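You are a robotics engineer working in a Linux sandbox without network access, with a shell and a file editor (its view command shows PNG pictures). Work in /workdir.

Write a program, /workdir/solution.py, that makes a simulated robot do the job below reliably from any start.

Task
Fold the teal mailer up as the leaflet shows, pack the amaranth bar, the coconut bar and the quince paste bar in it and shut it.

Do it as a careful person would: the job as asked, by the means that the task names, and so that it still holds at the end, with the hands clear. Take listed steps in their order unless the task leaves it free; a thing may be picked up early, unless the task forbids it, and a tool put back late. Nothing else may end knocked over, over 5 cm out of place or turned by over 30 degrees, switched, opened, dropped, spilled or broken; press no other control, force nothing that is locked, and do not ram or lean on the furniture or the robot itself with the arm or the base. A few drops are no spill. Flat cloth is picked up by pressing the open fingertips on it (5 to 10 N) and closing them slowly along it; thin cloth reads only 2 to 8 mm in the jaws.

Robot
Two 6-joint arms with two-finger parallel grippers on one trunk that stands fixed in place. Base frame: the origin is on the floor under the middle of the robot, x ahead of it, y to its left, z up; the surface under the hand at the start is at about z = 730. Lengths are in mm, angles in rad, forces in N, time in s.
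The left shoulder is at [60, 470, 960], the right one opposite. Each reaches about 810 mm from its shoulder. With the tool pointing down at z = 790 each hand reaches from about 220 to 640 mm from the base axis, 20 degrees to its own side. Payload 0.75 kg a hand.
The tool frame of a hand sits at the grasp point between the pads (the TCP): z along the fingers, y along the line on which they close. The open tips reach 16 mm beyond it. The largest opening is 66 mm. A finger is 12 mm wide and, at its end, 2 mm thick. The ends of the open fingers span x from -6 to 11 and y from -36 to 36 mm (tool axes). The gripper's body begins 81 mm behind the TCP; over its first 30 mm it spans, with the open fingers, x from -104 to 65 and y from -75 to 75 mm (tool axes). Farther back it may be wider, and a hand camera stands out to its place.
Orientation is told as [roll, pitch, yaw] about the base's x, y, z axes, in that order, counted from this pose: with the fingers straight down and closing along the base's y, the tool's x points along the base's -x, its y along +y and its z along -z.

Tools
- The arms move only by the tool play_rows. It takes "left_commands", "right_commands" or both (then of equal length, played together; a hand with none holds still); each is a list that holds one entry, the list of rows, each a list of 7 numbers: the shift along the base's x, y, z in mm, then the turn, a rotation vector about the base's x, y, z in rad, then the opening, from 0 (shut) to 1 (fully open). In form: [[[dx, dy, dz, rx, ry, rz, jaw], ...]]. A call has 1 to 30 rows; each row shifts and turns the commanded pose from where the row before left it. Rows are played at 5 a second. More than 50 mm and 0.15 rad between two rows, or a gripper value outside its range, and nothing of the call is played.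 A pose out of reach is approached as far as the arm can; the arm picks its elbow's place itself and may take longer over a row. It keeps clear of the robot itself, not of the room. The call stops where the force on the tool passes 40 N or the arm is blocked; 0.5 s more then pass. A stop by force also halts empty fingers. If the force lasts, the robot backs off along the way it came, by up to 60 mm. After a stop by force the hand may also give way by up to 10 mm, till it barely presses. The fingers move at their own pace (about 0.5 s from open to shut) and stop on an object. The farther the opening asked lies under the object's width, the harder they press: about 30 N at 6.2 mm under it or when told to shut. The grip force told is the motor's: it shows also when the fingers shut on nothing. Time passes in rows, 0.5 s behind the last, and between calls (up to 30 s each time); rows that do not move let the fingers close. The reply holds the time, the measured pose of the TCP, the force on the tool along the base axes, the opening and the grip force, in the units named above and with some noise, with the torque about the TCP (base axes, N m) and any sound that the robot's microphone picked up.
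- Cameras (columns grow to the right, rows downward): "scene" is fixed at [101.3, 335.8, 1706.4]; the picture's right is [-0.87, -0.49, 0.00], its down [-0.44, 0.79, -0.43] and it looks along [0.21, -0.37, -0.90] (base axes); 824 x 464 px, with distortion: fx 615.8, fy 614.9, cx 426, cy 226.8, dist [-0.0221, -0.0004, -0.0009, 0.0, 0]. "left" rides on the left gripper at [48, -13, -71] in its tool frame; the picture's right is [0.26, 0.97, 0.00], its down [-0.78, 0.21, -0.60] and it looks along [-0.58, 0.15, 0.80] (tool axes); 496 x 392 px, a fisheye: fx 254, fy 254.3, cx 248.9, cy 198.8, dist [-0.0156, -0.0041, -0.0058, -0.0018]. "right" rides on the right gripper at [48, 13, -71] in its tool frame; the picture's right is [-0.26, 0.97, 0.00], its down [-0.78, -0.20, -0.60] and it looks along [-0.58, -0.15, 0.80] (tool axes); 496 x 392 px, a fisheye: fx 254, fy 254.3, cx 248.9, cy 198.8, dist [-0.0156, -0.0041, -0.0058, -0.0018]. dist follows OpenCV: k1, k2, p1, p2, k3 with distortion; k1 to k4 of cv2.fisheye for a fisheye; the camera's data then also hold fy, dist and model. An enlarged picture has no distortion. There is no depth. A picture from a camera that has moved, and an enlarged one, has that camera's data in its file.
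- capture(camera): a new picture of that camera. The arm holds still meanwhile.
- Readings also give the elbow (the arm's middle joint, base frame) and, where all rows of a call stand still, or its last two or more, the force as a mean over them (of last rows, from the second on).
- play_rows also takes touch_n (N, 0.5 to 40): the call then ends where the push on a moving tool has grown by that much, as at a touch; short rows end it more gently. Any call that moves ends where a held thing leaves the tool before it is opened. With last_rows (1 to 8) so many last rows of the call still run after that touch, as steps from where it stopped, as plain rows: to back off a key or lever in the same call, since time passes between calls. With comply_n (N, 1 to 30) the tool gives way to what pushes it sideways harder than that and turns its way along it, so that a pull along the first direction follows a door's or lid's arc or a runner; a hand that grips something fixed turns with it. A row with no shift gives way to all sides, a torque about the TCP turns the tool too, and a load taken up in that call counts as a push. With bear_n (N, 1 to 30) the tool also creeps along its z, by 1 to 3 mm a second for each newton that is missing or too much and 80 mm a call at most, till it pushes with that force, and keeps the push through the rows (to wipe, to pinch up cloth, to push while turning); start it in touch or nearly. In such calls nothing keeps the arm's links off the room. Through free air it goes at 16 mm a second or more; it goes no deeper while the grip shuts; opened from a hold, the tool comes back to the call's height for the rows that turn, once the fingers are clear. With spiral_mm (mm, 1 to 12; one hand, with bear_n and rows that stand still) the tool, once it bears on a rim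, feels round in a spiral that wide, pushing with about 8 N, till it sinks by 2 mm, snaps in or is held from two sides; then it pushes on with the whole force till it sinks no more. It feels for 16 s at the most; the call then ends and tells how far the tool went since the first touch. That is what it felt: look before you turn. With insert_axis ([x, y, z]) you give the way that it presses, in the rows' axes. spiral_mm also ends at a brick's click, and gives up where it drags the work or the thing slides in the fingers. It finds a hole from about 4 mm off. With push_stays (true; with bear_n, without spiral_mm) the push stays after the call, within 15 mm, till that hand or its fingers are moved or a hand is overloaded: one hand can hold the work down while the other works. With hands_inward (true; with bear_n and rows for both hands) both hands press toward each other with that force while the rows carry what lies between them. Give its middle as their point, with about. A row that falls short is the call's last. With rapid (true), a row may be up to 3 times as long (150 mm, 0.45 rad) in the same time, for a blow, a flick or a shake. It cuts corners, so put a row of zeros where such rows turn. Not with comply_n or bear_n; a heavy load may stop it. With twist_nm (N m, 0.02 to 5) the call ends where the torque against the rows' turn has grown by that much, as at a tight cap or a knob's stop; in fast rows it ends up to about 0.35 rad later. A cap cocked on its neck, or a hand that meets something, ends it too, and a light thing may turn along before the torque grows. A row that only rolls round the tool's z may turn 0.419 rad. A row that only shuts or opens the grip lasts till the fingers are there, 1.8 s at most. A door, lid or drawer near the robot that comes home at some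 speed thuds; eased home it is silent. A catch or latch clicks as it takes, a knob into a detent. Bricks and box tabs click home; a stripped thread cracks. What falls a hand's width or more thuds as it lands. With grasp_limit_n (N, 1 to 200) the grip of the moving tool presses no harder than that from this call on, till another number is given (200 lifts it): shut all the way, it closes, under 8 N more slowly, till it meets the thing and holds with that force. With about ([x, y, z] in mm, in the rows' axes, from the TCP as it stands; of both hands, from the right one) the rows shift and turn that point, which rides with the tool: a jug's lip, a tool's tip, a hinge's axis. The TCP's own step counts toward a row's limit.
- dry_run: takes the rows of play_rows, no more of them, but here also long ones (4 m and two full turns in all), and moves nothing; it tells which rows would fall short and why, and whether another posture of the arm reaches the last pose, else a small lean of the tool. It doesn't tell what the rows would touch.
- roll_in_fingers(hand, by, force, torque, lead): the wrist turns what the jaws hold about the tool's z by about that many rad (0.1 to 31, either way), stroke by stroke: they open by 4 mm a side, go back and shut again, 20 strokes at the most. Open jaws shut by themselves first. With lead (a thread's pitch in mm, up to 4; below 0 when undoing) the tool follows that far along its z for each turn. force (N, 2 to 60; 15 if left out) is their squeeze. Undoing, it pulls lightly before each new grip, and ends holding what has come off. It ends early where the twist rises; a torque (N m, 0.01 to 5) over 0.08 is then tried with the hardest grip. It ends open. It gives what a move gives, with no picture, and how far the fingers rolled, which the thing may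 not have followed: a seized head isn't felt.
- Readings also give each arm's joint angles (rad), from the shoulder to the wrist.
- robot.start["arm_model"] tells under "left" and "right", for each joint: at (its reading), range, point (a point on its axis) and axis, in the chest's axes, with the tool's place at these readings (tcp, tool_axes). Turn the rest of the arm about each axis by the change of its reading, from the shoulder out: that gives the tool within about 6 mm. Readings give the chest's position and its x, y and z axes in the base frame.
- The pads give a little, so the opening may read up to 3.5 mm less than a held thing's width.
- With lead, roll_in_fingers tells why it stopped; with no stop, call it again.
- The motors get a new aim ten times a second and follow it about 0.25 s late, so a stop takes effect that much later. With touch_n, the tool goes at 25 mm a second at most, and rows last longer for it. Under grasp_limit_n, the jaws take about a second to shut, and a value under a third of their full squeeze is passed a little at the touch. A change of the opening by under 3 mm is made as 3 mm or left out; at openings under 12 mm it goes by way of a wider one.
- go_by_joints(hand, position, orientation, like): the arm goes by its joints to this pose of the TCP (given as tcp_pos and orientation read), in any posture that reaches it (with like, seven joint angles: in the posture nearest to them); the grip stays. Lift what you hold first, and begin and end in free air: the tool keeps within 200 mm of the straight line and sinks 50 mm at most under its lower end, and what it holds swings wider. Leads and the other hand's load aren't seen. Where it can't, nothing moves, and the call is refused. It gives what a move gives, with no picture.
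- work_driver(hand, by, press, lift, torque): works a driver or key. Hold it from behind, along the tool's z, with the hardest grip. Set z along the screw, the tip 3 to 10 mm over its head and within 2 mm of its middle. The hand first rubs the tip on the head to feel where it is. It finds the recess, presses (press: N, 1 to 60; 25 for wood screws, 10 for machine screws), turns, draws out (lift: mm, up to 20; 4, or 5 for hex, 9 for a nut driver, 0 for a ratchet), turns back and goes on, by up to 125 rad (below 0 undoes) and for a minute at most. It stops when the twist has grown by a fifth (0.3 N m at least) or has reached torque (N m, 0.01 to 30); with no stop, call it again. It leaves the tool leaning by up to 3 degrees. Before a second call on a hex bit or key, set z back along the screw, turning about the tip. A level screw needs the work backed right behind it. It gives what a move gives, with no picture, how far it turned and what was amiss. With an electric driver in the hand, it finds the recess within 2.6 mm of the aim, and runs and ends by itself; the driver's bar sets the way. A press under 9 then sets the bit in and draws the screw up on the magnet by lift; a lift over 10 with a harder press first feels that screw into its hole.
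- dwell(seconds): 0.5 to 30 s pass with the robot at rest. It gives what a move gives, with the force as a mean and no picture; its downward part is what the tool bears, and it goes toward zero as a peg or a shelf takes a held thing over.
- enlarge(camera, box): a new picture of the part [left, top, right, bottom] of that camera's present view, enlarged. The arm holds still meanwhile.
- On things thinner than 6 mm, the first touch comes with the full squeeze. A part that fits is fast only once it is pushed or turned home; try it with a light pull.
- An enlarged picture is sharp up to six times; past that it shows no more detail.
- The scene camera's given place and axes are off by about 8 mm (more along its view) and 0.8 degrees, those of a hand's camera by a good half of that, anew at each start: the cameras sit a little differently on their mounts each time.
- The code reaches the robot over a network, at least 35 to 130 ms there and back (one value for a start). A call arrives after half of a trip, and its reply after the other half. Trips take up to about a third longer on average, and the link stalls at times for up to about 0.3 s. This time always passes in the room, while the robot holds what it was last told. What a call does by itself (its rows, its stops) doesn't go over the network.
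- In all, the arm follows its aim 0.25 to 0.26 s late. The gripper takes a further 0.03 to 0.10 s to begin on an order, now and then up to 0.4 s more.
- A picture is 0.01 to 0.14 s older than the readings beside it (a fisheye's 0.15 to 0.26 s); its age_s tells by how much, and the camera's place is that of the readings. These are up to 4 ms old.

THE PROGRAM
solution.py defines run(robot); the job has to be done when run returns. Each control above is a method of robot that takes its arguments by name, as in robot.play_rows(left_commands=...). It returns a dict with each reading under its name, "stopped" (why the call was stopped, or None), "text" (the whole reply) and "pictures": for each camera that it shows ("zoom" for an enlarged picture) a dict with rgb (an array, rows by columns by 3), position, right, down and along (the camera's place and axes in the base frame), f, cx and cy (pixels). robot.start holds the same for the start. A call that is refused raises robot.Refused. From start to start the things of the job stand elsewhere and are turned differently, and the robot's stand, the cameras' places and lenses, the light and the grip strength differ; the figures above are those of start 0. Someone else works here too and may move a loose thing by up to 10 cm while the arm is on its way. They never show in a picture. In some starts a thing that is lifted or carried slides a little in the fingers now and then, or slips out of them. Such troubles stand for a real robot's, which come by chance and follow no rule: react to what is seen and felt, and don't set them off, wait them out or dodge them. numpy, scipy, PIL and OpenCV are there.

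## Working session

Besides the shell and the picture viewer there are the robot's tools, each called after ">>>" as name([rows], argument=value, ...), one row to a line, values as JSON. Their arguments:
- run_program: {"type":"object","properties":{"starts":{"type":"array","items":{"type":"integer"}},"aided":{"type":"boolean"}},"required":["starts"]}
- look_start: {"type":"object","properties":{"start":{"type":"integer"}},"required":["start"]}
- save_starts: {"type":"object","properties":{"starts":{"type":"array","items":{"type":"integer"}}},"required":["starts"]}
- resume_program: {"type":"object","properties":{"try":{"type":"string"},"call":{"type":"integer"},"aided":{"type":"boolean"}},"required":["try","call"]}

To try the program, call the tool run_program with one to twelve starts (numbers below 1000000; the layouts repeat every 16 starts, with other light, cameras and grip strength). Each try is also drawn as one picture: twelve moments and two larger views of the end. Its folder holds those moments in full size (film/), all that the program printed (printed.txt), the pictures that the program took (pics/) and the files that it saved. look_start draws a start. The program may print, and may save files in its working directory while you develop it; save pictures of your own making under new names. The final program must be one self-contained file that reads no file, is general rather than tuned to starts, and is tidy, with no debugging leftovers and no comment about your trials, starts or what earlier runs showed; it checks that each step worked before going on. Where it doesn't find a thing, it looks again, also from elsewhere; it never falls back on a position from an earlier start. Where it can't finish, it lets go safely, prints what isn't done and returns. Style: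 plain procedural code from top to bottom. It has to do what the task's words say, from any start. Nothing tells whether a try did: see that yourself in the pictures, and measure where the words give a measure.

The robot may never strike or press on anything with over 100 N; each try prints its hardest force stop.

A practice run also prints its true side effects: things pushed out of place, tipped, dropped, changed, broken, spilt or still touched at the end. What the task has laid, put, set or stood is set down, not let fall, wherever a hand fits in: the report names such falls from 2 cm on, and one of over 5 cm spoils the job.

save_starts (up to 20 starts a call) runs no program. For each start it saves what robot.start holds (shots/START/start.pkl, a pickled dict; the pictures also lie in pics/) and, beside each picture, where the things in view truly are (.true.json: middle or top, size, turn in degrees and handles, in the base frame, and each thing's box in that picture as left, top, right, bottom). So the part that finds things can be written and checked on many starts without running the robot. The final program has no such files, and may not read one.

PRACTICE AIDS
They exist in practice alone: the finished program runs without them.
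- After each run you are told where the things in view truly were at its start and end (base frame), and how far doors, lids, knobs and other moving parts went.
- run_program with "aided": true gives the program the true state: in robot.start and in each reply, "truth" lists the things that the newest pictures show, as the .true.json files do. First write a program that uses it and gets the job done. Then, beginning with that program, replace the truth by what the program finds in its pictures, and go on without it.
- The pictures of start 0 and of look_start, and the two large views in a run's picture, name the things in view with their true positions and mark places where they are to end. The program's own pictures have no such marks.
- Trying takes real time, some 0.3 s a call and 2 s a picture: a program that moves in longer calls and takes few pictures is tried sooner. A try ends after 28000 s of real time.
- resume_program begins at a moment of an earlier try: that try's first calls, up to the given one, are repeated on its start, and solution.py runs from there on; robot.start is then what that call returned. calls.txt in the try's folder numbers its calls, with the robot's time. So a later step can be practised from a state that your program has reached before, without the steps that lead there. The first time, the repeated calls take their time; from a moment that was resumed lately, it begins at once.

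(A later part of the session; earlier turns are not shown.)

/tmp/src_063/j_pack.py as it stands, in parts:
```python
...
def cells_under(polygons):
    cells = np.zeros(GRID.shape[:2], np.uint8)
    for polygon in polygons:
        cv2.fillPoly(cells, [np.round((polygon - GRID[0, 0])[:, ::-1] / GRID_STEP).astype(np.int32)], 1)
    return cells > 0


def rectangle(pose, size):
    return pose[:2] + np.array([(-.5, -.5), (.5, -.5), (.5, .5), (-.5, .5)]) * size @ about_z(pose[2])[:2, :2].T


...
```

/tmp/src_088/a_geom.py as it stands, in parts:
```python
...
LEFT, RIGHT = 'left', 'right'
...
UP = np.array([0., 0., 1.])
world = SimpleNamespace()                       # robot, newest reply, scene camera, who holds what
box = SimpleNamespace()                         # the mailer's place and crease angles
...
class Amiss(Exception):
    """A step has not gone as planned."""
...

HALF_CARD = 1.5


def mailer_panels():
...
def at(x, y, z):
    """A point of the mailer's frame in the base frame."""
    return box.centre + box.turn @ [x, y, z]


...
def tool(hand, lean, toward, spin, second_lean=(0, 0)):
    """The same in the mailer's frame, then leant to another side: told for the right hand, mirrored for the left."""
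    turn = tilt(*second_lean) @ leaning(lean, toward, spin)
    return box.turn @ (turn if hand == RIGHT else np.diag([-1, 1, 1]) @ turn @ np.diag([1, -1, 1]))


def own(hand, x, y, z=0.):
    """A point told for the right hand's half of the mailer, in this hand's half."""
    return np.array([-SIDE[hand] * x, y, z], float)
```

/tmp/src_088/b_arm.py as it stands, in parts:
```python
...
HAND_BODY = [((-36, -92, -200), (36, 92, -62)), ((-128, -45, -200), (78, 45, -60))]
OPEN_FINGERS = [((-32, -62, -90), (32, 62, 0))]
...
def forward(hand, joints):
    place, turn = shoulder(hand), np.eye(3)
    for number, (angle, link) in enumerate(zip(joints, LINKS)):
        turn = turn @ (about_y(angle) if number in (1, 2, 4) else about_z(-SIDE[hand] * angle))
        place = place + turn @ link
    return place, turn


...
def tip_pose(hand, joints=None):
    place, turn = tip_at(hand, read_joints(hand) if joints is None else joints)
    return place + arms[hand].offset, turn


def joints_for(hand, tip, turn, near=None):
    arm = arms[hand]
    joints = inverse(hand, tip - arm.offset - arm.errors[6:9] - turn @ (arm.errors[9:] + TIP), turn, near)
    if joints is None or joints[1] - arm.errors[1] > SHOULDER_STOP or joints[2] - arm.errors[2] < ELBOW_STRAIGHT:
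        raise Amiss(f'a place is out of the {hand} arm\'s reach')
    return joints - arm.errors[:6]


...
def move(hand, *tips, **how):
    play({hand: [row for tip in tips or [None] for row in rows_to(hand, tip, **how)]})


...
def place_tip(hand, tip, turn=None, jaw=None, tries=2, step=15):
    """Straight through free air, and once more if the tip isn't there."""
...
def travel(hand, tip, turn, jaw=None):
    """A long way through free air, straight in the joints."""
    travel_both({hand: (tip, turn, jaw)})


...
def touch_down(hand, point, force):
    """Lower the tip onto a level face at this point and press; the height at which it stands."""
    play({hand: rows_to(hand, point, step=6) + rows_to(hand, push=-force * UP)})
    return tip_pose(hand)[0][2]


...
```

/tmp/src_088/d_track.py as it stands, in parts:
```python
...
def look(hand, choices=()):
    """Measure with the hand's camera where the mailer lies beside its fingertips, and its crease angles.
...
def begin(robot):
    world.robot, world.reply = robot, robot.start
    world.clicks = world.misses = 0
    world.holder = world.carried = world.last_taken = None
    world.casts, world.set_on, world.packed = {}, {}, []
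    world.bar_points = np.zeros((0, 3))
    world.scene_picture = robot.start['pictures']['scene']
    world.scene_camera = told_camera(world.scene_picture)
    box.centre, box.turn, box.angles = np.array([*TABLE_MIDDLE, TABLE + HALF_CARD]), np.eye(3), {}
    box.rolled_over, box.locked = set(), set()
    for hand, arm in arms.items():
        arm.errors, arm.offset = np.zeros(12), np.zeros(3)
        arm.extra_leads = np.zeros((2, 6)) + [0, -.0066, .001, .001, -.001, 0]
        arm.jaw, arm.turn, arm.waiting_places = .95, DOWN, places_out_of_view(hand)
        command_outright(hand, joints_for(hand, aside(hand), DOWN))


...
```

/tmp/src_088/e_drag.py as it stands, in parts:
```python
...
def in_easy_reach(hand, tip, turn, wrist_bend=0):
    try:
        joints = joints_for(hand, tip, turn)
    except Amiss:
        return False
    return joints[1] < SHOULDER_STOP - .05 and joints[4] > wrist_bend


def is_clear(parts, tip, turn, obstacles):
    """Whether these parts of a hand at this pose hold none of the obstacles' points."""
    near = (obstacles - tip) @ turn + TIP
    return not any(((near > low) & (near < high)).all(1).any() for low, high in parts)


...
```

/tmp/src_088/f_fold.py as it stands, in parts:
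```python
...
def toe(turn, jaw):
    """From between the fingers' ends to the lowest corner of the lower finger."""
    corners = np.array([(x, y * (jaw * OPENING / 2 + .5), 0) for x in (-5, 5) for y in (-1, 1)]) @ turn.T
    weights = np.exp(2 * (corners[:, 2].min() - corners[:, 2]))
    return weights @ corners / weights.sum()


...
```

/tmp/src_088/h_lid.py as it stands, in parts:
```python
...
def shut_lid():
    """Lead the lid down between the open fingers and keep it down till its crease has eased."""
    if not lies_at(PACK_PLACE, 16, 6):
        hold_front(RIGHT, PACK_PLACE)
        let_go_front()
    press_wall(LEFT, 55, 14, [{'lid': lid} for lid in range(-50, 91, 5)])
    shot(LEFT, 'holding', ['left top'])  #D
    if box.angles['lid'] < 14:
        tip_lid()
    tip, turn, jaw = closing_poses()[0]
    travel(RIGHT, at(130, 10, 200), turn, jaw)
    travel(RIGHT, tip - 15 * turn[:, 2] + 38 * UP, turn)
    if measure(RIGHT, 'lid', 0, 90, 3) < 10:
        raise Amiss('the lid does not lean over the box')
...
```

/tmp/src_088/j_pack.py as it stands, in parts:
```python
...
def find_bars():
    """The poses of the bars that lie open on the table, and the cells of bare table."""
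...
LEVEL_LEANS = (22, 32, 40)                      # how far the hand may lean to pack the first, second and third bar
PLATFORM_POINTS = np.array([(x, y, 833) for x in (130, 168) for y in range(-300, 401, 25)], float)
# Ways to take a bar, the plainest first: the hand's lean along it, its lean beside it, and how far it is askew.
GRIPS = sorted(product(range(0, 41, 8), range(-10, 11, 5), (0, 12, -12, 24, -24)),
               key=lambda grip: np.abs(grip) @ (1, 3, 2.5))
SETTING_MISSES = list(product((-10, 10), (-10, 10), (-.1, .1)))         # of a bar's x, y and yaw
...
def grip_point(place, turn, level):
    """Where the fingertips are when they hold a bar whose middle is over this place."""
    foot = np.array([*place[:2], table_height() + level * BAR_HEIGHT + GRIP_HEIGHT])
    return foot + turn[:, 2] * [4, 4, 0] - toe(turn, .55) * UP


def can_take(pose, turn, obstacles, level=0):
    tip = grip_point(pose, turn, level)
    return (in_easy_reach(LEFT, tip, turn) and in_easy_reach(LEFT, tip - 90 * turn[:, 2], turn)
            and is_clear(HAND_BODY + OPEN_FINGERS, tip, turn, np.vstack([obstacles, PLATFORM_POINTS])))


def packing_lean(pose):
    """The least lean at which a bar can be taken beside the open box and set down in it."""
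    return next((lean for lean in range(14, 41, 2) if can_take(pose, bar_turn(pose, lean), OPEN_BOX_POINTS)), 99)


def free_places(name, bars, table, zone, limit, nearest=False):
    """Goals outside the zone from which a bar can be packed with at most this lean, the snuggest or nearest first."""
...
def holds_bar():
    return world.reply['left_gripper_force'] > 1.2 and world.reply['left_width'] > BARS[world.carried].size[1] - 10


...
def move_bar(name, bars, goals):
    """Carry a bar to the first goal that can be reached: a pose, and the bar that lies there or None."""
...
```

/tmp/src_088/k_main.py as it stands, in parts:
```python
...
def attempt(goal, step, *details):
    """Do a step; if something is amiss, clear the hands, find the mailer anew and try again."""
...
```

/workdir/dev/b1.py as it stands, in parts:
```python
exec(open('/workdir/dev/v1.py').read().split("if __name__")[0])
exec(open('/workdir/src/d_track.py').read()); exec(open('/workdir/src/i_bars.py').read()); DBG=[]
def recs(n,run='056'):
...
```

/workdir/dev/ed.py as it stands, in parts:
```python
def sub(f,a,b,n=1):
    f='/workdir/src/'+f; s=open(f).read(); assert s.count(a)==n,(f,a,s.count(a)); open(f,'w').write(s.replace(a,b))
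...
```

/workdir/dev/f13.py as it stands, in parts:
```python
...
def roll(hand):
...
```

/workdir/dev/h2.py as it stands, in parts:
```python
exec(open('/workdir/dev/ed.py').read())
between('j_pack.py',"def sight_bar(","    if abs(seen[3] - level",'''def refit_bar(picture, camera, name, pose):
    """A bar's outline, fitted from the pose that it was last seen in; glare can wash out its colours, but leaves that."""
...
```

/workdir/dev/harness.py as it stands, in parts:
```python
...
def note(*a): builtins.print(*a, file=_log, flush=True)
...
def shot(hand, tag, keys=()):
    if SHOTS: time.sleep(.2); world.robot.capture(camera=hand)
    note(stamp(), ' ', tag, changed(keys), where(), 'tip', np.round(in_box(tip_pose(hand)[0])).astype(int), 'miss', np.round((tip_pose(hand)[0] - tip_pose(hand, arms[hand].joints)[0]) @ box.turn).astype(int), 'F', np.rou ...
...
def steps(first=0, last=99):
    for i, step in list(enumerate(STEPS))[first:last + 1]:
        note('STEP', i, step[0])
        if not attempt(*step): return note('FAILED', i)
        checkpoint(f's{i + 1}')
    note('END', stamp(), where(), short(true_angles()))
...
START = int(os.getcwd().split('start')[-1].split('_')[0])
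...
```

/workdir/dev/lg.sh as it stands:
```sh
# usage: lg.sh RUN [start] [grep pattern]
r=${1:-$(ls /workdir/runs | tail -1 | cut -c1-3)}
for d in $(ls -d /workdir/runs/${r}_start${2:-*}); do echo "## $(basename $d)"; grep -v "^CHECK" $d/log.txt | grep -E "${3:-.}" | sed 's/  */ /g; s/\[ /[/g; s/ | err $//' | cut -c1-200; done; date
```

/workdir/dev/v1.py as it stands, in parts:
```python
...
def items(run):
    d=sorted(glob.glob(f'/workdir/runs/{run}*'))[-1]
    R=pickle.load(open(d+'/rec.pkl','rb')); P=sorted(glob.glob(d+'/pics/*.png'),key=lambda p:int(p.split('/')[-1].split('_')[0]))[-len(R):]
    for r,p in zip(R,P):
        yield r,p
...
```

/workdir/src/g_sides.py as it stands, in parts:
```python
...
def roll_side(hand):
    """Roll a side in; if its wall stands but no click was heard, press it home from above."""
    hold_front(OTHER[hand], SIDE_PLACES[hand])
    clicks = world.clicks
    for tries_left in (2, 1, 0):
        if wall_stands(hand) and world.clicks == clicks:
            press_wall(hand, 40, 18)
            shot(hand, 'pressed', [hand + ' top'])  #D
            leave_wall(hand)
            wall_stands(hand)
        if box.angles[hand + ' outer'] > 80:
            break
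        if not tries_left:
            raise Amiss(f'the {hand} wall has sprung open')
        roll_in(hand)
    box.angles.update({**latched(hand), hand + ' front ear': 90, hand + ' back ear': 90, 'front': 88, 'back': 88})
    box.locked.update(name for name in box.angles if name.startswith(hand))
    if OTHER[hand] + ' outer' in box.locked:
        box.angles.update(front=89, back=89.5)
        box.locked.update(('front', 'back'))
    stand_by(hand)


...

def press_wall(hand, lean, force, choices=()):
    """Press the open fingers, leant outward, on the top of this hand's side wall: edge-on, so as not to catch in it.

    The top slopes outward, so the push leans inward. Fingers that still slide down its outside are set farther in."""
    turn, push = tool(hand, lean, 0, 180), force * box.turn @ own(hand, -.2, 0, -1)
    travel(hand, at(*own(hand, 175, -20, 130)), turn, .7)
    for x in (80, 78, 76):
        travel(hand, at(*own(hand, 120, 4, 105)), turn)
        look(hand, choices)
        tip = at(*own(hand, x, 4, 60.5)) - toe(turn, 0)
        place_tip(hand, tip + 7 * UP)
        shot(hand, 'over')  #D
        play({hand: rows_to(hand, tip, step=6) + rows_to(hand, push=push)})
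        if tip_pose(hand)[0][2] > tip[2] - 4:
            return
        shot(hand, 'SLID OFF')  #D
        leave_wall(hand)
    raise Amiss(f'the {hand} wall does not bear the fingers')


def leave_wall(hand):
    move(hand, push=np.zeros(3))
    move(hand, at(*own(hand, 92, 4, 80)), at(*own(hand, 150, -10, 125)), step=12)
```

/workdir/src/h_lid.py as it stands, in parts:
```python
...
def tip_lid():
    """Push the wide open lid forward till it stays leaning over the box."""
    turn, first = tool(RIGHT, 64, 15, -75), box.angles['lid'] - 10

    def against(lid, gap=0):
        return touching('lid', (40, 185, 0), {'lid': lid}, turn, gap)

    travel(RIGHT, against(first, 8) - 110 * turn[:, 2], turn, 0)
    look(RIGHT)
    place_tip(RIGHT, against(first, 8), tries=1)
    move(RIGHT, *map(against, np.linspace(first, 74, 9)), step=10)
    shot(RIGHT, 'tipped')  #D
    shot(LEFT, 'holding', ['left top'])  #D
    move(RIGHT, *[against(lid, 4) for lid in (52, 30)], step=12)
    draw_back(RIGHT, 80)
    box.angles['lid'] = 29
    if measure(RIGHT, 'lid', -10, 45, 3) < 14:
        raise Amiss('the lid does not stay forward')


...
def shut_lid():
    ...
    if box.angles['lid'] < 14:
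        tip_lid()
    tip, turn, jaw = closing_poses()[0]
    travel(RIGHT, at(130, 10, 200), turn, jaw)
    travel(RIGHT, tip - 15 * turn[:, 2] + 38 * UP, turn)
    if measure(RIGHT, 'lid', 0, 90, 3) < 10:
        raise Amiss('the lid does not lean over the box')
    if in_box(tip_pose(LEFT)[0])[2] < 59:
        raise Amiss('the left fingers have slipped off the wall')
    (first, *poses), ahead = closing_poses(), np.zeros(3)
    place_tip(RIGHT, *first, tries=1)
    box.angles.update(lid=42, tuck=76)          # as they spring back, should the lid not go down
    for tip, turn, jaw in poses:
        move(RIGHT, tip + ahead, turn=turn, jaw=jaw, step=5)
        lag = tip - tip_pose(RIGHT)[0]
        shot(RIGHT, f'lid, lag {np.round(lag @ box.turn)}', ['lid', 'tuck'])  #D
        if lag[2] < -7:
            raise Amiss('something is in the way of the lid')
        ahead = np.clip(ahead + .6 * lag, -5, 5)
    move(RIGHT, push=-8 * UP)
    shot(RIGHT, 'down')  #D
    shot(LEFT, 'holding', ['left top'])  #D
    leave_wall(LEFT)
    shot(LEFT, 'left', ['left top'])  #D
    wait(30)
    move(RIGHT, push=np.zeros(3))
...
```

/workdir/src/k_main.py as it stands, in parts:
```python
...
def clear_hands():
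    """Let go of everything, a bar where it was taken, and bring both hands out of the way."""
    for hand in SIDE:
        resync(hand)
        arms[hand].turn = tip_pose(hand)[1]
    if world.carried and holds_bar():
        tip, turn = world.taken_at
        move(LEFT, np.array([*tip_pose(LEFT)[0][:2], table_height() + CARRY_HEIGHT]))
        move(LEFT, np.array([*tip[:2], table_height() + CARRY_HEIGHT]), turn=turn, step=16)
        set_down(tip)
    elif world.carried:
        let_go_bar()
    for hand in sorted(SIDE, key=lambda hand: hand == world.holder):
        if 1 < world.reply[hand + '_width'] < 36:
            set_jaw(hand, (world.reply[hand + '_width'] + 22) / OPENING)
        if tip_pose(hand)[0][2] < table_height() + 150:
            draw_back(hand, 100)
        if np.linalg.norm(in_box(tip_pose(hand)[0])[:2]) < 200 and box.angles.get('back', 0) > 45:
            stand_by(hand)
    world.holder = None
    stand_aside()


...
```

```bash
cd /workdir; sh dev/lg.sh 090 '*' ' pressed|SLID' | head -40; sh dev/lg.sh 086 '*' ' pressed|SLID| holding' | head -30; sh dev/lg.sh '08[012]' '*' ' holding' | grep -v '##' | cut -c1-150 | head -50
```

```text
## 090_start201
## 090_start211
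## 090_start214
## 090_start218
[363 t=793] pressed Ltop=86 (364,-62,-91,t0) tip [-77 3 63] miss [0 -1 -1] F [2 4 22] w 46.5
## 090_start224
## 090_start225
## 090_start226
## 090_start227
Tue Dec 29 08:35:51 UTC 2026
## 086_start200
[554 t=1188] holding Ltop=82 (375,-35,-90,t0) tip [-79 4 65] miss [-1 0 1] F [2 2 23] w 45.8
[587 t=1231] holding Ltop=82 (375,-35,-90,t0) tip [-78 5 64] miss [-3 0 -1] F [0 0 22] w 45.8
## 086_start201
[585 t=1180] holding Ltop=82 (378,-34,-90,t0) tip [-80 7 66] miss [-2 3 1] F [2 2 22] w 44.8
[618 t=1223] holding Ltop=82 (377,-34,-90,t0) tip [-76 3 63] miss [-5 2 -1] F [0 0 20] w 45.1
## 086_start202
[360 t=759] pressed Ltop=83 (370,-63,-94,t1) tip [-77 0 61] miss [0 -4 -3] F [1 6 24] w 45.8
[602 t=1245] holding Ltop=95 Linner=84 (375,-33,-90,t0) tip [-77 4 65] miss [0 0 0] F [1 2 21] w 46.8
[635 t=1291] holding Ltop=95 (375,-33,-90,t0) tip [-77 5 65] miss [0 -2 0] F [3 1 19] w 46.8
## 086_start211
[517 t=1122] holding Ltop=83 (380,-38,-89,t0) tip [-78 5 66] miss [-1 0 2] F [1 3 22] w 48.0
[550 t=1167] holding Ltop=83 (380,-38,-89,t0) tip [-78 2 65] miss [-2 0 1] F [2 1 19] w 47.6
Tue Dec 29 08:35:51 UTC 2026
[608 t=1215] holding Ltop=81 (388,-27,-88,t0) tip [-77 7 65] miss [-1 2 1] F [-1 1 24] w 45.0
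[641 t=1257] holding Ltop=82 (388,-28,-88,t0) tip [-75 5 65] miss [-3 2 0] F [-2 1 23] w 45.0
[616 t=1169] holding Ltop=95 Linner=84 (377,-36,-90,t1) tip [-75 5 64] miss [0 0 -1] F [5 4 18] w 45.0
[641 t=1228] holding Ltop=95 (375,-34,-89,t0) tip [-77 2 64] miss [0 -1 0] F [3 2 20] w 45.0
[666 t=1256] holding Ltop=95 (375,-34,-89,t0) tip [-78 2 64] miss [-2 -1 0] F [2 0 20] w 45.0
[621 t=1190] holding Linner=84 Ltop=95 (376,-38,-89,t0) tip [-76 5 65] miss [1 -2 0] F [3 3 20] w 46.9
[654 t=1234] holding Ltop=95 (376,-37,-89,t0) tip [-75 2 65] miss [0 -4 1] F [2 0 20] w 46.9
[588 t=1218] holding Linner=85 Ltop=94 (380,-39,-89,t0) tip [-77 10 67] miss [-1 0 2] F [1 2 19] w 47.6
[621 t=1263] holding Ltop=95 (380,-39,-89,t0) tip [-74 4 66] miss [0 -2 2] F [0 0 22] w 47.6
[572 t=1088] holding Ltop=84 (376,-42,-90,t0) tip [-78 8 66] miss [-2 1 1] F [3 3 21] w 47.7
[605 t=1131] holding Ltop=84 (376,-41,-90,t0) tip [-78 6 65] miss [-3 1 1] F [1 -1 20] w 47.7
[619 t=1148] holding Linner=98 Ltop=81 (378,-31,-90,t0) tip [-79 5 65] miss [-3 1 1] F [-1 1 21] w 45.2
[652 t=1188] holding Ltop=81 (378,-31,-90,t0) tip [-75 4 64] miss [-4 1 -1] F [0 2 19] w 45.2
[648 t=1192] holding Ltop=95 Linner=84 (376,-33,-90,t0) tip [-77 8 65] miss [-1 2 1] F [4 3 22] w 46.7
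[681 t=1234] holding Ltop=95 (376,-33,-90,t0) tip [-77 5 65] miss [-2 0 1] F [1 1 21] w 46.7
[720 t=1409] holding Ltop=86 (374,-34,-89,t0) tip [-78 3 65] miss [-1 -1 1] F [1 0 21] w 45.3
[753 t=1452] holding Ltop=86 (374,-34,-89,t0) tip [-78 6 65] miss [-2 -1 1] F [0 0 20] w 45.1
[605 t=1158] holding Ltop=95 Linner=84 (374,-27,-88,t1) tip [-75 6 64] miss [0 0 -1] F [3 0 21] w 45.1
[646 t=1240] holding Ltop=95 (361,-28,-89,t0) tip [-79 2 65] miss [0 -2 0] F [5 3 21] w 45.1
[665 t=1285] holding Ltop=95 (361,-28,-89,t0) tip [-80 3 66] miss [-1 -1 1] F [2 0 22] w 45.1
[684 t=1330] holding Ltop=95 (361,-28,-89,t0) tip [-79 3 65] miss [-1 -1 1] F [2 2 20] w 45.1
[703 t=1377] holding Ltop=95 (361,-28,-89,t0) tip [-78 3 66] miss [1 -1 1] F [2 1 20] w 45.1
[644 t=1212] holding Louter=90 Ltop=90 Linner=89 (379,-35,-89,t0) tip [-77 5 65] miss [-1 -1 0] F [2 4 22] w 46.4
[677 t=1256] holding Ltop=90 (379,-35,-89,t0) tip [-72 1 65] miss [-2 -2 0] F [2 1 21] w 46.8
[599 t=1155] holding Linner=84 Ltop=95 (384,-31,-90,t2) tip [-75 3 64] miss [0 0 -1] F [6 4 18] w 46.9
[655 t=1240] holding Ltop=82 (371,-31,-89,t0) tip [-78 6 65] miss [-4 1 1] F [-2 0 20] w 45.3
[688 t=1282] holding Ltop=82 (371,-31,-89,t0) tip [-78 6 65] miss [-4 1 1] F [0 1 22] w 45.0
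[618 t=1173] holding Linner=92 Ltop=88 Louter=90 (386,-31,-89,t0) tip [-77 6 66] miss [0 1 1] F [0 2 22] w 45.2
[651 t=1215] holding Ltop=88 (386,-31,-89,t0) tip [-72 5 65] miss [-1 1 1] F [0 0 22] w 45.2
[561 t=1098] holding Ltop=86 (379,-34,-89,t0) tip [-77 3 67] miss [0 -1 2] F [0 3 24] w 45.5
[594 t=1143] holding Ltop=86 (379,-34,-89,t0) tip [-76 -2 66] miss [-1 -1 1] F [-1 2 23] w 45.2
[614 t=1159] holding Louter=90 Ltop=84 (372,-31,-88,t0) tip [-79 4 66] miss [-1 0 1] F [0 2 24] w 46.8
[647 t=1202] holding Ltop=84 (372,-31,-88,t0) tip [-77 3 66] miss [-3 -1 1] F [-1 2 20] w 46.8
[658 t=1210] holding Ltop=85 Linner=95 (382,-33,-90,t0) tip [-78 4 66] miss [-1 0 1] F [-2 1 22] w 47.4
[691 t=1252] holding Ltop=85 (382,-33,-90,t0) tip [-78 4 66] miss [-1 0 1] F [-1 0 21] w 47.7
[564 t=1086] holding Ltop=85 (376,-36,-90,t0) tip [-79 6 65] miss [-1 2 1] F [0 0 20] w 46.8
[597 t=1129] holding Ltop=85 (376,-36,-89,t0) tip [-79 7 65] miss [-3 2 1] F [1 1 20] w 46.8
[597 t=1104] holding Ltop=85 (374,-36,-89,t0) tip [-78 4 66] miss [0 0 1] F [3 4 22] w 45.2
[630 t=1145] holding Ltop=85 (374,-36,-89,t0) tip [-79 1 64] miss [-3 -2 -1] F [-1 0 21] w 44.9
[575 t=1090] holding Ltop=82 (380,-31,-89,t0) tip [-79 5 65] miss [-2 1 0] F [2 3 22] w 46.6
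[608 t=1131] holding Ltop=82 (380,-32,-89,t0) tip [-76 2 63] miss [-4 0 -2] F [-1 1 23] w 46.8
[627 t=1133] holding Ltop=85 (377,-35,-90,t0) tip [-78 3 65] miss [-1 -1 0] F [2 2 23] w 45.2
[660 t=1174] holding Ltop=85 (377,-35,-90,t0) tip [-75 -1 65] miss [-2 -1 0] F [1 1 20] w 45.2
[568 t=1111] holding Linner=84 Ltop=95 (379,-30,-90,t0) tip [-77 4 65] miss [1 0 0] F [2 1 20] w 46.8
[601 t=1154] holding Ltop=95 (379,-30,-90,t0) tip [-74 2 65] miss [0 -1 0] F [1 0 21] w 46.8
[562 t=1120] holding Ltop=82 (380,-32,-89,t0) tip [-79 4 65] miss [-2 0 1] F [1 1 21] w 47.1
[595 t=1163] holding Ltop=82 (380,-32,-89,t0) tip [-79 4 65] miss [-2 0 0] F [2 1 20] w 47.1
[616 t=1196] holding Ltop=86 (371,-38,-89,t0) tip [-79 4 65] miss [-2 0 1] F [0 0 21] w 48.1
[661 t=1278] holding Ltop=85 (376,-38,-89,t0) tip [-79 3 65] miss [-2 0 0] F [2 3 20] w 45.0
[686 t=1307] holding Ltop=85 (376,-38,-89,t0) tip [-82 3 63] miss [-4 -1 -2] F [0 0 20] w 45.0
```

```bash
cd /workdir; grep -c "in the way of the lid" runs/0[789]*/printed.txt | grep -v ':0'; grep -h "shut the lid" runs/08*/printed.txt runs/090*/printed.txt | sort | uniq -c; for f in $(grep -l "in the way of the lid" runs/08*/log.txt); do echo $f; grep -B4 "in the way of the lid" $f | head -6 | sed 's/  */ /g' | cut -c1-170; done
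```

```text
runs/081_start174/printed.txt:1
runs/082_start189/printed.txt:1
runs/083_start202/printed.txt:1
runs/090_start227/printed.txt:5
      1 Not done: pack the third bar; shut the lid
      1 Not done: shut the lid
      4 shut the lid: a move was cut short (out of reach)
      1 shut the lid: a move was cut short (stopped in row 2 (left hand): the force on the tool passed its limit at 42 N (the readings are from after the stop); the commanded pose is now the measured one)
      4 shut the lid: a place is out of the right arm's reach
      8 shut the lid: something is in the way of the lid
      1 shut the lid: the fingers have missed the front wall
      5 shut the lid: the left camera does not see the mailer as it should lie
      1 shut the lid: the left fingers have slipped off the wall
      1 shut the lid: the lid does not stay forward
      1 shut the lid: the lid does not stay shut
      8 shut the lid: the right camera does not see the mailer as it should lie
runs/081_start174/log.txt
[621 t=1188] lid, lag [ 0. -0. -2.] lid=36 Lwing=117 tuck=105 (374,-26,-88,t0) tip [ 10 -4 119] miss [0 1 2] F [-5 6 0] w 37.7
[623 t=1190] lid, lag [ 2. -0. -5.] lid=43 Lwing=123 tuck=114 (374,-26,-88,t0) tip [ 8 -10 111] miss [-2 1 7] F [-3 3 2] w 33.8
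[625 t=1192] lid, lag [ 2. -1. -5.] lid=52 Lwing=136 tuck=116 (374,-26,-88,t0) tip [ 8 -16 100] miss [-4 2 9] F [-4 3 2] w 33.6
[627 t=1194] lid, lag [ 3. -5. -8.] lid=55 Lwing=141 tuck=120 (374,-26,-88,t0) tip [ 7 -16 94] miss [-6 6 13] F [ 1 0 13] w 34.1
[627 t=1194] AMISS shut the lid | something is in the way of the lid | at ['shut_lid']
runs/082_start189/log.txt
[632 t=1227] lid, lag [ 2. -0. -1.] lid=47 tuck=91 (372,-38,-89,t0) tip [ 8 -13 113] miss [-2 1 2] F [-4 4 0] w 40.0
[634 t=1229] lid, lag [ 2. 0. -2.] lid=55 tuck=102 (374,-38,-89,t0) tip [ 8 -18 102] miss [-3 0 3] F [-4 3 0] w 32.5
[636 t=1231] lid, lag [ 1. -3. -6.] lid=59 tuck=99 (376,-38,-89,t0) tip [ 9 -21 96] miss [-4 3 8] F [ 1 0 11] w 33.0
[638 t=1233] lid, lag [ 3. -6. -13.] front=90 lid=60 tuck=100 (376,-38,-89,t0) tip [ 7 -22 93] miss [-6 8 18] F [ 6 -1 20] w 34.6
[638 t=1233] AMISS shut the lid | something is in the way of the lid | at ['shut_lid']
```

```bash
cd /workdir; cp -r src /tmp/src_090; cp /tmp/src_088/g_sides.py /tmp/src_088/h_lid.py src/; cat > /tmp/e1.py <<'EOF'
exec(open('/workdir/dev/ed.py').read())
s=open('/workdir/src/g_sides.py').read()
a=s.index('def press_wall'); b=s.index('def leave_wall')
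s=s[:a]+'''def press_wall(hand, spot, lean, force, choices=()):
    """Press the open fingers on the top of this hand's side wall, leant outward and edge-on, so as not to catch in it.

    If they give way outward, the push leans inward; if they slide down the outside, they are set farther in."""
    turn, outward = tool(hand, lean, 0, 180), box.turn @ own(hand, 1, 0)
    travel(hand, at(*own(hand, 175, -20, 130)), turn, .7)
    for x in (spot, spot - 2, spot - 4):
        travel(hand, at(*own(hand, 120, 4, 105)), turn)
        look(hand, choices)
        tip = at(*own(hand, x, 4, 60.5)) - toe(turn, 0)
        place_tip(hand, tip + 7 * UP)
        shot(hand, 'over')  #D
        if touch_down(hand, tip, force) > tip[2] - 4:
            shot(hand, 'touched')  #D
            given = (tip_pose(hand)[0] - tip) @ outward
            return move(hand, push=-force * UP - np.clip(1.6 * given, 0, 3.5) * outward)
        shot(hand, 'SLID OFF')  #D
        leave_wall(hand)
    raise Amiss(f'the {hand} wall does not bear the fingers')


'''+s[b:]
open('/workdir/src/g_sides.py','w').write(s)
sub('g_sides.py','press_wall(hand, 40, 18)','press_wall(hand, WALL_TOP, 40, 18)')
sub('h_lid.py','press_wall(LEFT, 55, 14,','press_wall(LEFT, world.wall_spot, 55, 14,')
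sub('h_lid.py',"""        raise Amiss('the left fingers have slipped off the wall')""","""        world.wall_spot -= 1.5
        raise Amiss('the left fingers have slipped off the wall')""")
sub('h_lid.py',"""            raise Amiss('something is in the way of the lid')""","""            world.wall_spot += 2                # the left wing catches on fingers that stand too far in
            raise Amiss('something is in the way of the lid')""")
sub('h_lid.py',"""    shot(RIGHT, 'tipped')  #D
""","""    shot(RIGHT, 'tipped')  #D
    shot(LEFT, 'holding', ['left top'])  #D
""")
sub('d_track.py',"""    world.bar_points = np.zeros((0, 3))
""","""    world.bar_points, world.wall_spot = np.zeros((0, 3)), WALL_TOP
""")
sub('a_geom.py',"""HALF_CARD = 1.5
""","""HALF_CARD = 1.5
WALL_TOP = 80.                                  # the x of the middle of a rolled side wall's top
""")
sub('j_pack.py',"""PLATFORM_POINTS = np.array([(x, y, 833) for x in (130, 168) for y in range(-300, 401, 25)], float)
""","""PLATFORM_EDGE = (182, 836)                      # its x and z
# Balls round the hand that must keep clear of the platform: their middle in the tool frame and their radius.
HAND_BALLS = np.array([(x, side * y, z, radius) for side in (-1, 1) for x, y, z, radius in
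                       ((1, 26, -5, 26), (3, 33, -42, 36), (-4, 40, -86, 44), (41, 0, -82, 28))], float)
""")
sub('j_pack.py',"range(-10, 11, 5)","range(-15, 11, 5)")
sub('j_pack.py',"""def can_take(pose, turn, obstacles, level=0):
    tip = grip_point(pose, turn, level)
    return (in_easy_reach(LEFT, tip, turn) and in_easy_reach(LEFT, tip - 90 * turn[:, 2], turn)
            and is_clear(HAND_BODY + OPEN_FINGERS, tip, turn, np.vstack([obstacles, PLATFORM_POINTS])))
""","""def passes_platform(tip, turn):
    place, turn = forward(LEFT, joints_for(LEFT, tip, turn))
    gaps = (place + HAND_BALLS[:, :3] @ turn.T)[:, ::2] - PLATFORM_EDGE
    return (np.linalg.norm(np.maximum(gaps, 0), axis=1) > HAND_BALLS[:, 3]).all()


def can_take(pose, turn, obstacles, level=0):
    tip = grip_point(pose, turn, level)
    return (all(in_easy_reach(LEFT, point, turn) and passes_platform(point, turn)
                for point in (tip - back * turn[:, 2] for back in (0, 90, 45)))
            and is_clear(HAND_BODY + OPEN_FINGERS, tip, turn, obstacles))
""")
sub('k_main.py',"""    if world.carried and holds_bar():
""","""    if world.carried and holds_bar() and np.linalg.norm(tip_pose(LEFT)[0] - world.taken_at[0]) > 15:
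""")
EOF
python3 /tmp/e1.py; diff -r src /tmp/src_088 | head -120
```

```text
diff -r src/a_geom.py /tmp/src_088/a_geom.py
64d63
< WALL_TOP = 80.                                  # the x of the middle of a rolled side wall's top
diff -r src/d_track.py /tmp/src_088/d_track.py
223c223
<     world.bar_points, world.wall_spot = np.zeros((0, 3)), WALL_TOP
---
>     world.bar_points = np.zeros((0, 3))
diff -r src/g_sides.py /tmp/src_088/g_sides.py
232c232
<             press_wall(hand, WALL_TOP, 40, 18)
---
>             press_wall(hand, 40, 18)
269,270c269,270
< def press_wall(hand, spot, lean, force, choices=()):
<     """Press the open fingers on the top of this hand's side wall, leant outward and edge-on, so as not to catch in it.
---
> def press_wall(hand, lean, force, choices=()):
>     """Press the open fingers, leant outward, on the top of this hand's side wall: edge-on, so as not to catch in it.
272,273c272,273
<     If they give way outward, the push leans inward; if they slide down the outside, they are set farther in."""
<     turn, outward = tool(hand, lean, 0, 180), box.turn @ own(hand, 1, 0)
---
>     If they sink below its top, they have slid down its outside and are set farther in."""
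>     turn = tool(hand, lean, 0, 180)
275c275
<     for x in (spot, spot - 2, spot - 4):
---
>     for x in (80, 78, 76):
280d279
<         shot(hand, 'over')  #D
282,284c281
<             shot(hand, 'touched')  #D
<             given = (tip_pose(hand)[0] - tip) @ outward
<             return move(hand, push=-force * UP - np.clip(1.6 * given, 0, 3.5) * outward)
---
>             return
diff -r src/h_lid.py /tmp/src_088/h_lid.py
70d69
<     shot(LEFT, 'holding', ['left top'])  #D
108c107
<     press_wall(LEFT, world.wall_spot, 55, 14, [{'lid': lid} for lid in range(-50, 91, 5)])
---
>     press_wall(LEFT, 55, 14, [{'lid': lid} for lid in range(-50, 91, 5)])
118d116
<         world.wall_spot -= 1.5
128d125
<             world.wall_spot += 2                # the left wing catches on fingers that stand too far in
diff -r src/j_pack.py /tmp/src_088/j_pack.py
49,52c49
< PLATFORM_EDGE = (182, 836)                      # its x and z
< # Balls round the hand that must keep clear of the platform: their middle in the tool frame and their radius.
< HAND_BALLS = np.array([(x, side * y, z, radius) for side in (-1, 1) for x, y, z, radius in
<                        ((1, 26, -5, 26), (3, 33, -42, 36), (-4, 40, -86, 44), (41, 0, -82, 28))], float)
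---
> PLATFORM_POINTS = np.array([(x, y, 833) for x in (130, 168) for y in range(-300, 401, 25)], float)
54c51
< GRIPS = sorted(product(range(0, 41, 8), range(-15, 11, 5), (0, 12, -12, 24, -24)),
---
> GRIPS = sorted(product(range(0, 41, 8), range(-10, 11, 5), (0, 12, -12, 24, -24)),
82,87d78
< def passes_platform(tip, turn):
<     place, turn = forward(LEFT, joints_for(LEFT, tip, turn))
<     gaps = (place + HAND_BALLS[:, :3] @ turn.T)[:, ::2] - PLATFORM_EDGE
<     return (np.linalg.norm(np.maximum(gaps, 0), axis=1) > HAND_BALLS[:, 3]).all()
< 
< 
90,92c81,82
<     return (all(in_easy_reach(LEFT, point, turn) and passes_platform(point, turn)
<                 for point in (tip - back * turn[:, 2] for back in (0, 90, 45)))
<             and is_clear(HAND_BODY + OPEN_FINGERS, tip, turn, obstacles))
---
>     return (in_easy_reach(LEFT, tip, turn) and in_easy_reach(LEFT, tip - 90 * turn[:, 2], turn)
>             and is_clear(HAND_BODY + OPEN_FINGERS, tip, turn, np.vstack([obstacles, PLATFORM_POINTS])))
diff -r src/k_main.py /tmp/src_088/k_main.py
35c35
<     if world.carried and holds_bar() and np.linalg.norm(tip_pose(LEFT)[0] - world.taken_at[0]) > 15:
---
>     if world.carried and holds_bar():
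```

```bash
cd /workdir; python3 dev/final.py; cat > /tmp/cov.py <<'EOF'
import pickle, glob, numpy as np, time
def load(p):
    g={}; exec(open(p).read(),g)
    for h,a in g['arms'].items(): a.errors=np.zeros(12); a.offset=np.zeros(3)
    g['box'].centre=np.array([375,-42,731.5]); g['box'].turn=g['about_z'](g['FACING']); g['box'].angles=g['OPEN_BOX']; g['world'].set_on={}
    return g
old,new=load('/workdir/runs/089_start212/solution.py'),load('/workdir/solution.py')
D=[d for f in sorted(glob.glob('/workdir/runs/091_*/dry.pkl')) for d in pickle.load(open(f,'rb'))]
m=[]
for d in D:
    if 'body' not in d['why']: continue
    tip=d['place']+d['turn']@new['TIP']
    try: m.append(min(dx for dx in range(-40,60) if new['passes_platform'](tip+(dx,0,0),d['turn'])))
    except Exception as e: pass
print('margin',np.percentile(m,[0,1,3,10,50,90,100]))
for nm,g in (('old',old),('new',new)):
  print(nm)
  for y in (150,235,320):
    for yaw in (0,30,60,75,90,110,135,160):
        row=[]
        for x in (220,230,240,250,260,275,290,310):
            pose=np.array([x,y,np.radians(yaw)]); l=g['packing_lean'](pose); obs=g['OPEN_BOX_POINTS']
            gr=next(((a,b,c) for a,b,c in g['GRIPS'] if g['can_take'](pose,g['bar_turn'](pose+(0,0,np.radians(c)),a,b),obs)),None)
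            row.append(f"{l:2d} {'%d,%d,%d'%gr if gr else '-':10s}")
        if y==235 or yaw in (0,90): print(y,f'{yaw:3d}','|'.join(row))
EOF
python3 /tmp/cov.py
```

```text
unused top: ['run']
undefined: set()
unused in crease_tuck {'angle'}
attrs never read: set()
2206 lines; >120: 0 >130: []
margin [ 1.    5.65  7.    9.   12.   17.5  36.  ]
old
150   0 99 -         |99 -         |99 0,-10,24  |99 0,0,0     |99 0,0,0     |14 0,0,0     |14 0,0,0     |14 0,0,0     
150  90 99 -         |99 40,-10,-24|99 24,-10,-12|99 0,-10,0   |14 0,0,0     |14 0,0,0     |14 0,0,0     |14 0,0,0     
235   0 99 -         |99 -         |99 -         |99 0,0,0     |99 0,0,0     |14 0,0,0     |14 0,0,0     |14 0,0,0     
235  30 99 32,0,12   |99 24,0,12   |99 24,0,12   |99 0,0,0     |99 0,0,0     |99 0,0,0     |14 0,0,0     |14 0,0,0     
235  60 99 32,-10,0  |40 40,0,0    |24 24,0,0    |22 24,0,0    |14 8,0,0     |14 0,0,0     |14 0,0,0     |14 0,0,0     
235  75 99 40,0,-24  |99 24,-10,-12|99 16,-10,0  |36 8,-10,0   |14 8,0,0     |14 0,0,0     |14 0,0,0     |14 0,0,0     
235  90 99 -         |99 32,-10,-24|99 16,-10,-12|99 0,-10,0   |14 0,0,0     |14 0,0,0     |14 0,0,0     |14 0,0,0     
235 110 99 -         |99 -         |99 -         |99 0,-10,0   |99 0,-5,0    |14 0,0,0     |14 0,0,0     |14 0,0,0     
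235 135 99 -         |99 -         |99 -         |99 0,0,0     |99 0,0,0     |14 0,0,0     |14 0,0,0     |14 0,0,0     
235 160 99 -         |99 -         |99 -         |99 0,5,0     |99 0,0,0     |14 0,0,0     |14 0,0,0     |14 0,0,0     
320   0 99 -         |99 -         |99 -         |99 0,0,0     |99 0,0,0     |14 0,0,0     |14 0,0,0     |14 0,0,0     
320  90 99 -         |99 24,-10,-24|99 32,-10,-12|99 0,-10,0   |14 0,0,0     |14 0,0,0     |14 0,0,0     |14 0,0,0     
new
150   0 99 -         |99 -         |99 0,-10,24  |99 0,0,0     |99 0,0,0     |14 0,0,0     |14 0,0,0     |14 0,0,0     
150  90 99 -         |99 16,-15,-24|99 0,-15,0   |99 0,-10,0   |99 0,-5,0    |14 0,0,0     |14 0,0,0     |14 0,0,0     
235   0 99 -         |99 -         |99 0,-10,24  |99 0,0,0     |99 0,0,0     |14 0,0,0     |14 0,0,0     |14 0,0,0     
235  30 99 32,0,12   |99 24,0,12   |99 0,-5,0    |99 0,0,0     |99 0,0,0     |14 0,0,0     |14 0,0,0     |14 0,0,0     
235  60 99 40,-5,-12 |99 24,-10,0  |30 32,0,0    |18 8,-5,0    |14 8,0,0     |14 0,0,0     |14 0,0,0     |14 0,0,0     
235  75 99 40,-10,-24|99 32,-15,0  |99 0,-15,0   |40 0,-10,0   |16 0,-5,0    |14 0,0,0     |14 0,0,0     |14 0,0,0     
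235  90 99 -         |99 16,-15,-24|99 0,-15,0   |99 0,-10,0   |99 0,-5,0    |14 0,0,0     |14 0,0,0     |14 0,0,0     
235 110 99 -         |99 -         |99 0,-15,0   |99 0,-10,0   |99 0,-5,0    |14 0,0,0     |14 0,0,0     |14 0,0,0     
235 135 99 -         |99 -         |99 0,10,0    |99 0,0,0     |99 0,0,0     |14 0,0,0     |14 0,0,0     |14 0,0,0     
235 160 99 -         |99 -         |99 0,10,0    |99 0,0,0     |99 0,0,0     |14 0,0,0     |14 0,0,0     |14 0,0,0     
320   0 99 -         |99 -         |99 0,-10,24  |99 0,0,0     |99 0,0,0     |14 0,0,0     |14 0,0,0     |14 0,0,0     
320  90 99 -         |99 16,-15,-24|99 0,-15,0   |99 0,-10,0   |99 0,-5,0    |14 0,0,0     |14 0,0,0     |14 0,0,0     
```

```bash
cd /workdir; python3 - <<'EOF'
exec(open('/workdir/dev/ed.py').read())
sub('j_pack.py',"product(range(0, 41, 8), range(-15, 11, 5)","product(range(-16, 41, 8), range(-15, 11, 5)")
EOF
python3 dev/final.py | tail -1; sed -i "s/for nm,g in (('old',old),('new',new))/for nm,g in (('new',new),)/; s/(220,230,240,250,260,275,290,310)/(215,222,230,240,250,260,275)/" /tmp/cov.py; cat >> /tmp/cov.py <<'EOF'
d=pickle.load(open('/workdir/runs/090_start214/s21.pkl','rb'))
g=new
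for h in g['arms']: vars(g['arms'][h]).update(d['arms'][h])
g['arms']['left'].offset=np.array([0,0,5.]); vars(g['box']).update(d['box'])
pose=np.array([244,232,np.radians(75)]); turn=g['bar_turn'](pose,40); tip=g['grip_point'](pose,turn,0)
print('need',min(dx for dx in range(-40,60) if g['passes_platform'](tip+(dx,0,0),turn)), g['packing_lean'](pose), d['arms']['left']['errors'].round(3))
EOF
python3 /tmp/cov.py
```

```text
2206 lines; >120: 0 >130: []
margin [ 1.    5.65  7.    9.   12.   17.5  36.  ]
new
150   0 99 -16,-15,12|99 -16,0,0   |99 -16,0,0   |99 -8,0,0    |99 0,0,0     |99 0,0,0     |14 0,0,0     
150  90 99 -         |99 -         |99 16,-15,-24|99 0,-15,0   |99 0,-10,0   |99 0,-5,0    |14 0,0,0     
235   0 99 -16,-15,12|99 -16,0,0   |99 -16,0,0   |99 -8,0,0    |99 0,0,0     |99 0,0,0     |14 0,0,0     
235  30 99 -16,-15,0 |99 -16,0,0   |99 -16,0,0   |99 -8,0,0    |99 0,0,0     |99 0,0,0     |14 0,0,0     
235  60 99 40,-5,-24 |99 40,0,-12  |99 24,-10,0  |30 32,0,0    |18 8,-5,0    |14 8,0,0     |14 0,0,0     
235  75 99 -         |99 40,-5,-24 |99 32,-15,0  |99 0,-15,0   |40 0,-10,0   |16 0,-5,0    |14 0,0,0     
235  90 99 -         |99 -         |99 -16,-15,24|99 0,-15,0   |99 0,-10,0   |99 0,-5,0    |14 0,0,0     
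235 110 99 -         |99 -         |99 -16,-15,0 |99 -8,-10,0  |99 -8,-5,0   |99 -8,0,0    |14 0,0,0     
235 135 99 -16,10,24 |99 -16,5,12  |99 -16,5,0   |99 -8,0,0    |99 0,0,0     |99 0,0,0     |14 0,0,0     
235 160 99 -16,10,0  |99 -16,0,0   |99 -16,0,0   |99 -8,0,0    |99 0,0,0     |99 0,0,0     |14 0,0,0     
320   0 99 -16,-15,12|99 -16,0,0   |99 -16,0,0   |99 -8,0,0    |99 0,0,0     |99 0,0,0     |14 0,0,0     
320  90 99 -         |99 -         |99 -16,-15,24|99 0,-15,0   |99 0,-10,0   |99 0,-5,0    |14 0,0,0     
need 11 99 [-0.009  0.001  0.002  0.031 -0.027 -0.015  0.486  0.08   0.274  0.107
  0.257 -0.216]
```

```bash
cd /workdir; python3 - <<'EOF'
exec(open('/workdir/dev/ed.py').read())
sub('j_pack.py',"((1, 26, -5, 26), (3, 33, -42, 36), (-4, 40, -86, 44), (41, 0, -82, 28))","((1, 26, -5, 28), (3, 33, -42, 39), (-4, 40, -86, 47), (41, 0, -82, 31))")
EOF
cat > dev/h4.py <<'EOF'
MAXAMISS = 8
def bring_near(goal):
    bars, table = find_bars(); name = 'coconut bar'
    cands = [goal + (dx, 0, 0) for dx in range(0, 40, 3)]
    move_bar(name, bars, ((g, None) for g in cands))
def bring_back():
    bars, table = find_bars(); name = 'coconut bar'
    note('  lean', packing_lean(bars[name]), np.round(bars[name][:2]), round(np.degrees(bars[name][2])))
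    zone = cells_under([rectangle(np.append(box.centre[:2], 0), (420, 460))])
    move_bar(name, bars, (goal for goal in free_places(name, bars, table, zone, 18, nearest=True) if all(packing_lean(goal[0] + miss) <= 40 for miss in SETTING_MISSES)))
_carrying_turns = carrying_turns
def carrying_turns(name, pose, goal, level):
    t = _carrying_turns(name, pose, goal, level)
    if t: note('  turns', np.round(pose[:2]), round(np.degrees(pose[2])), '->', np.round(goal[:2]), round(np.degrees(goal[2])), 'wrist dir', np.round(-t[0][:, 2], 2) * 100, np.round(-t[1][:, 2], 2) * 100)
    return t
def body(robot):
    begin(robot); steps(0, 0)
    for k, yaw in enumerate(np.roll([75, 0, 110, 40, 90, 150, 60, 130], -2 * START)[:4]):
        note('NEAR', yaw)
        attempt('near', bring_near, np.array([222., 235 + 15 * k, np.radians(yaw)]))
        note('BACK')
        attempt('back', bring_back)
EOF
sh dev/mk.sh h4
```

```text
(no output)
```

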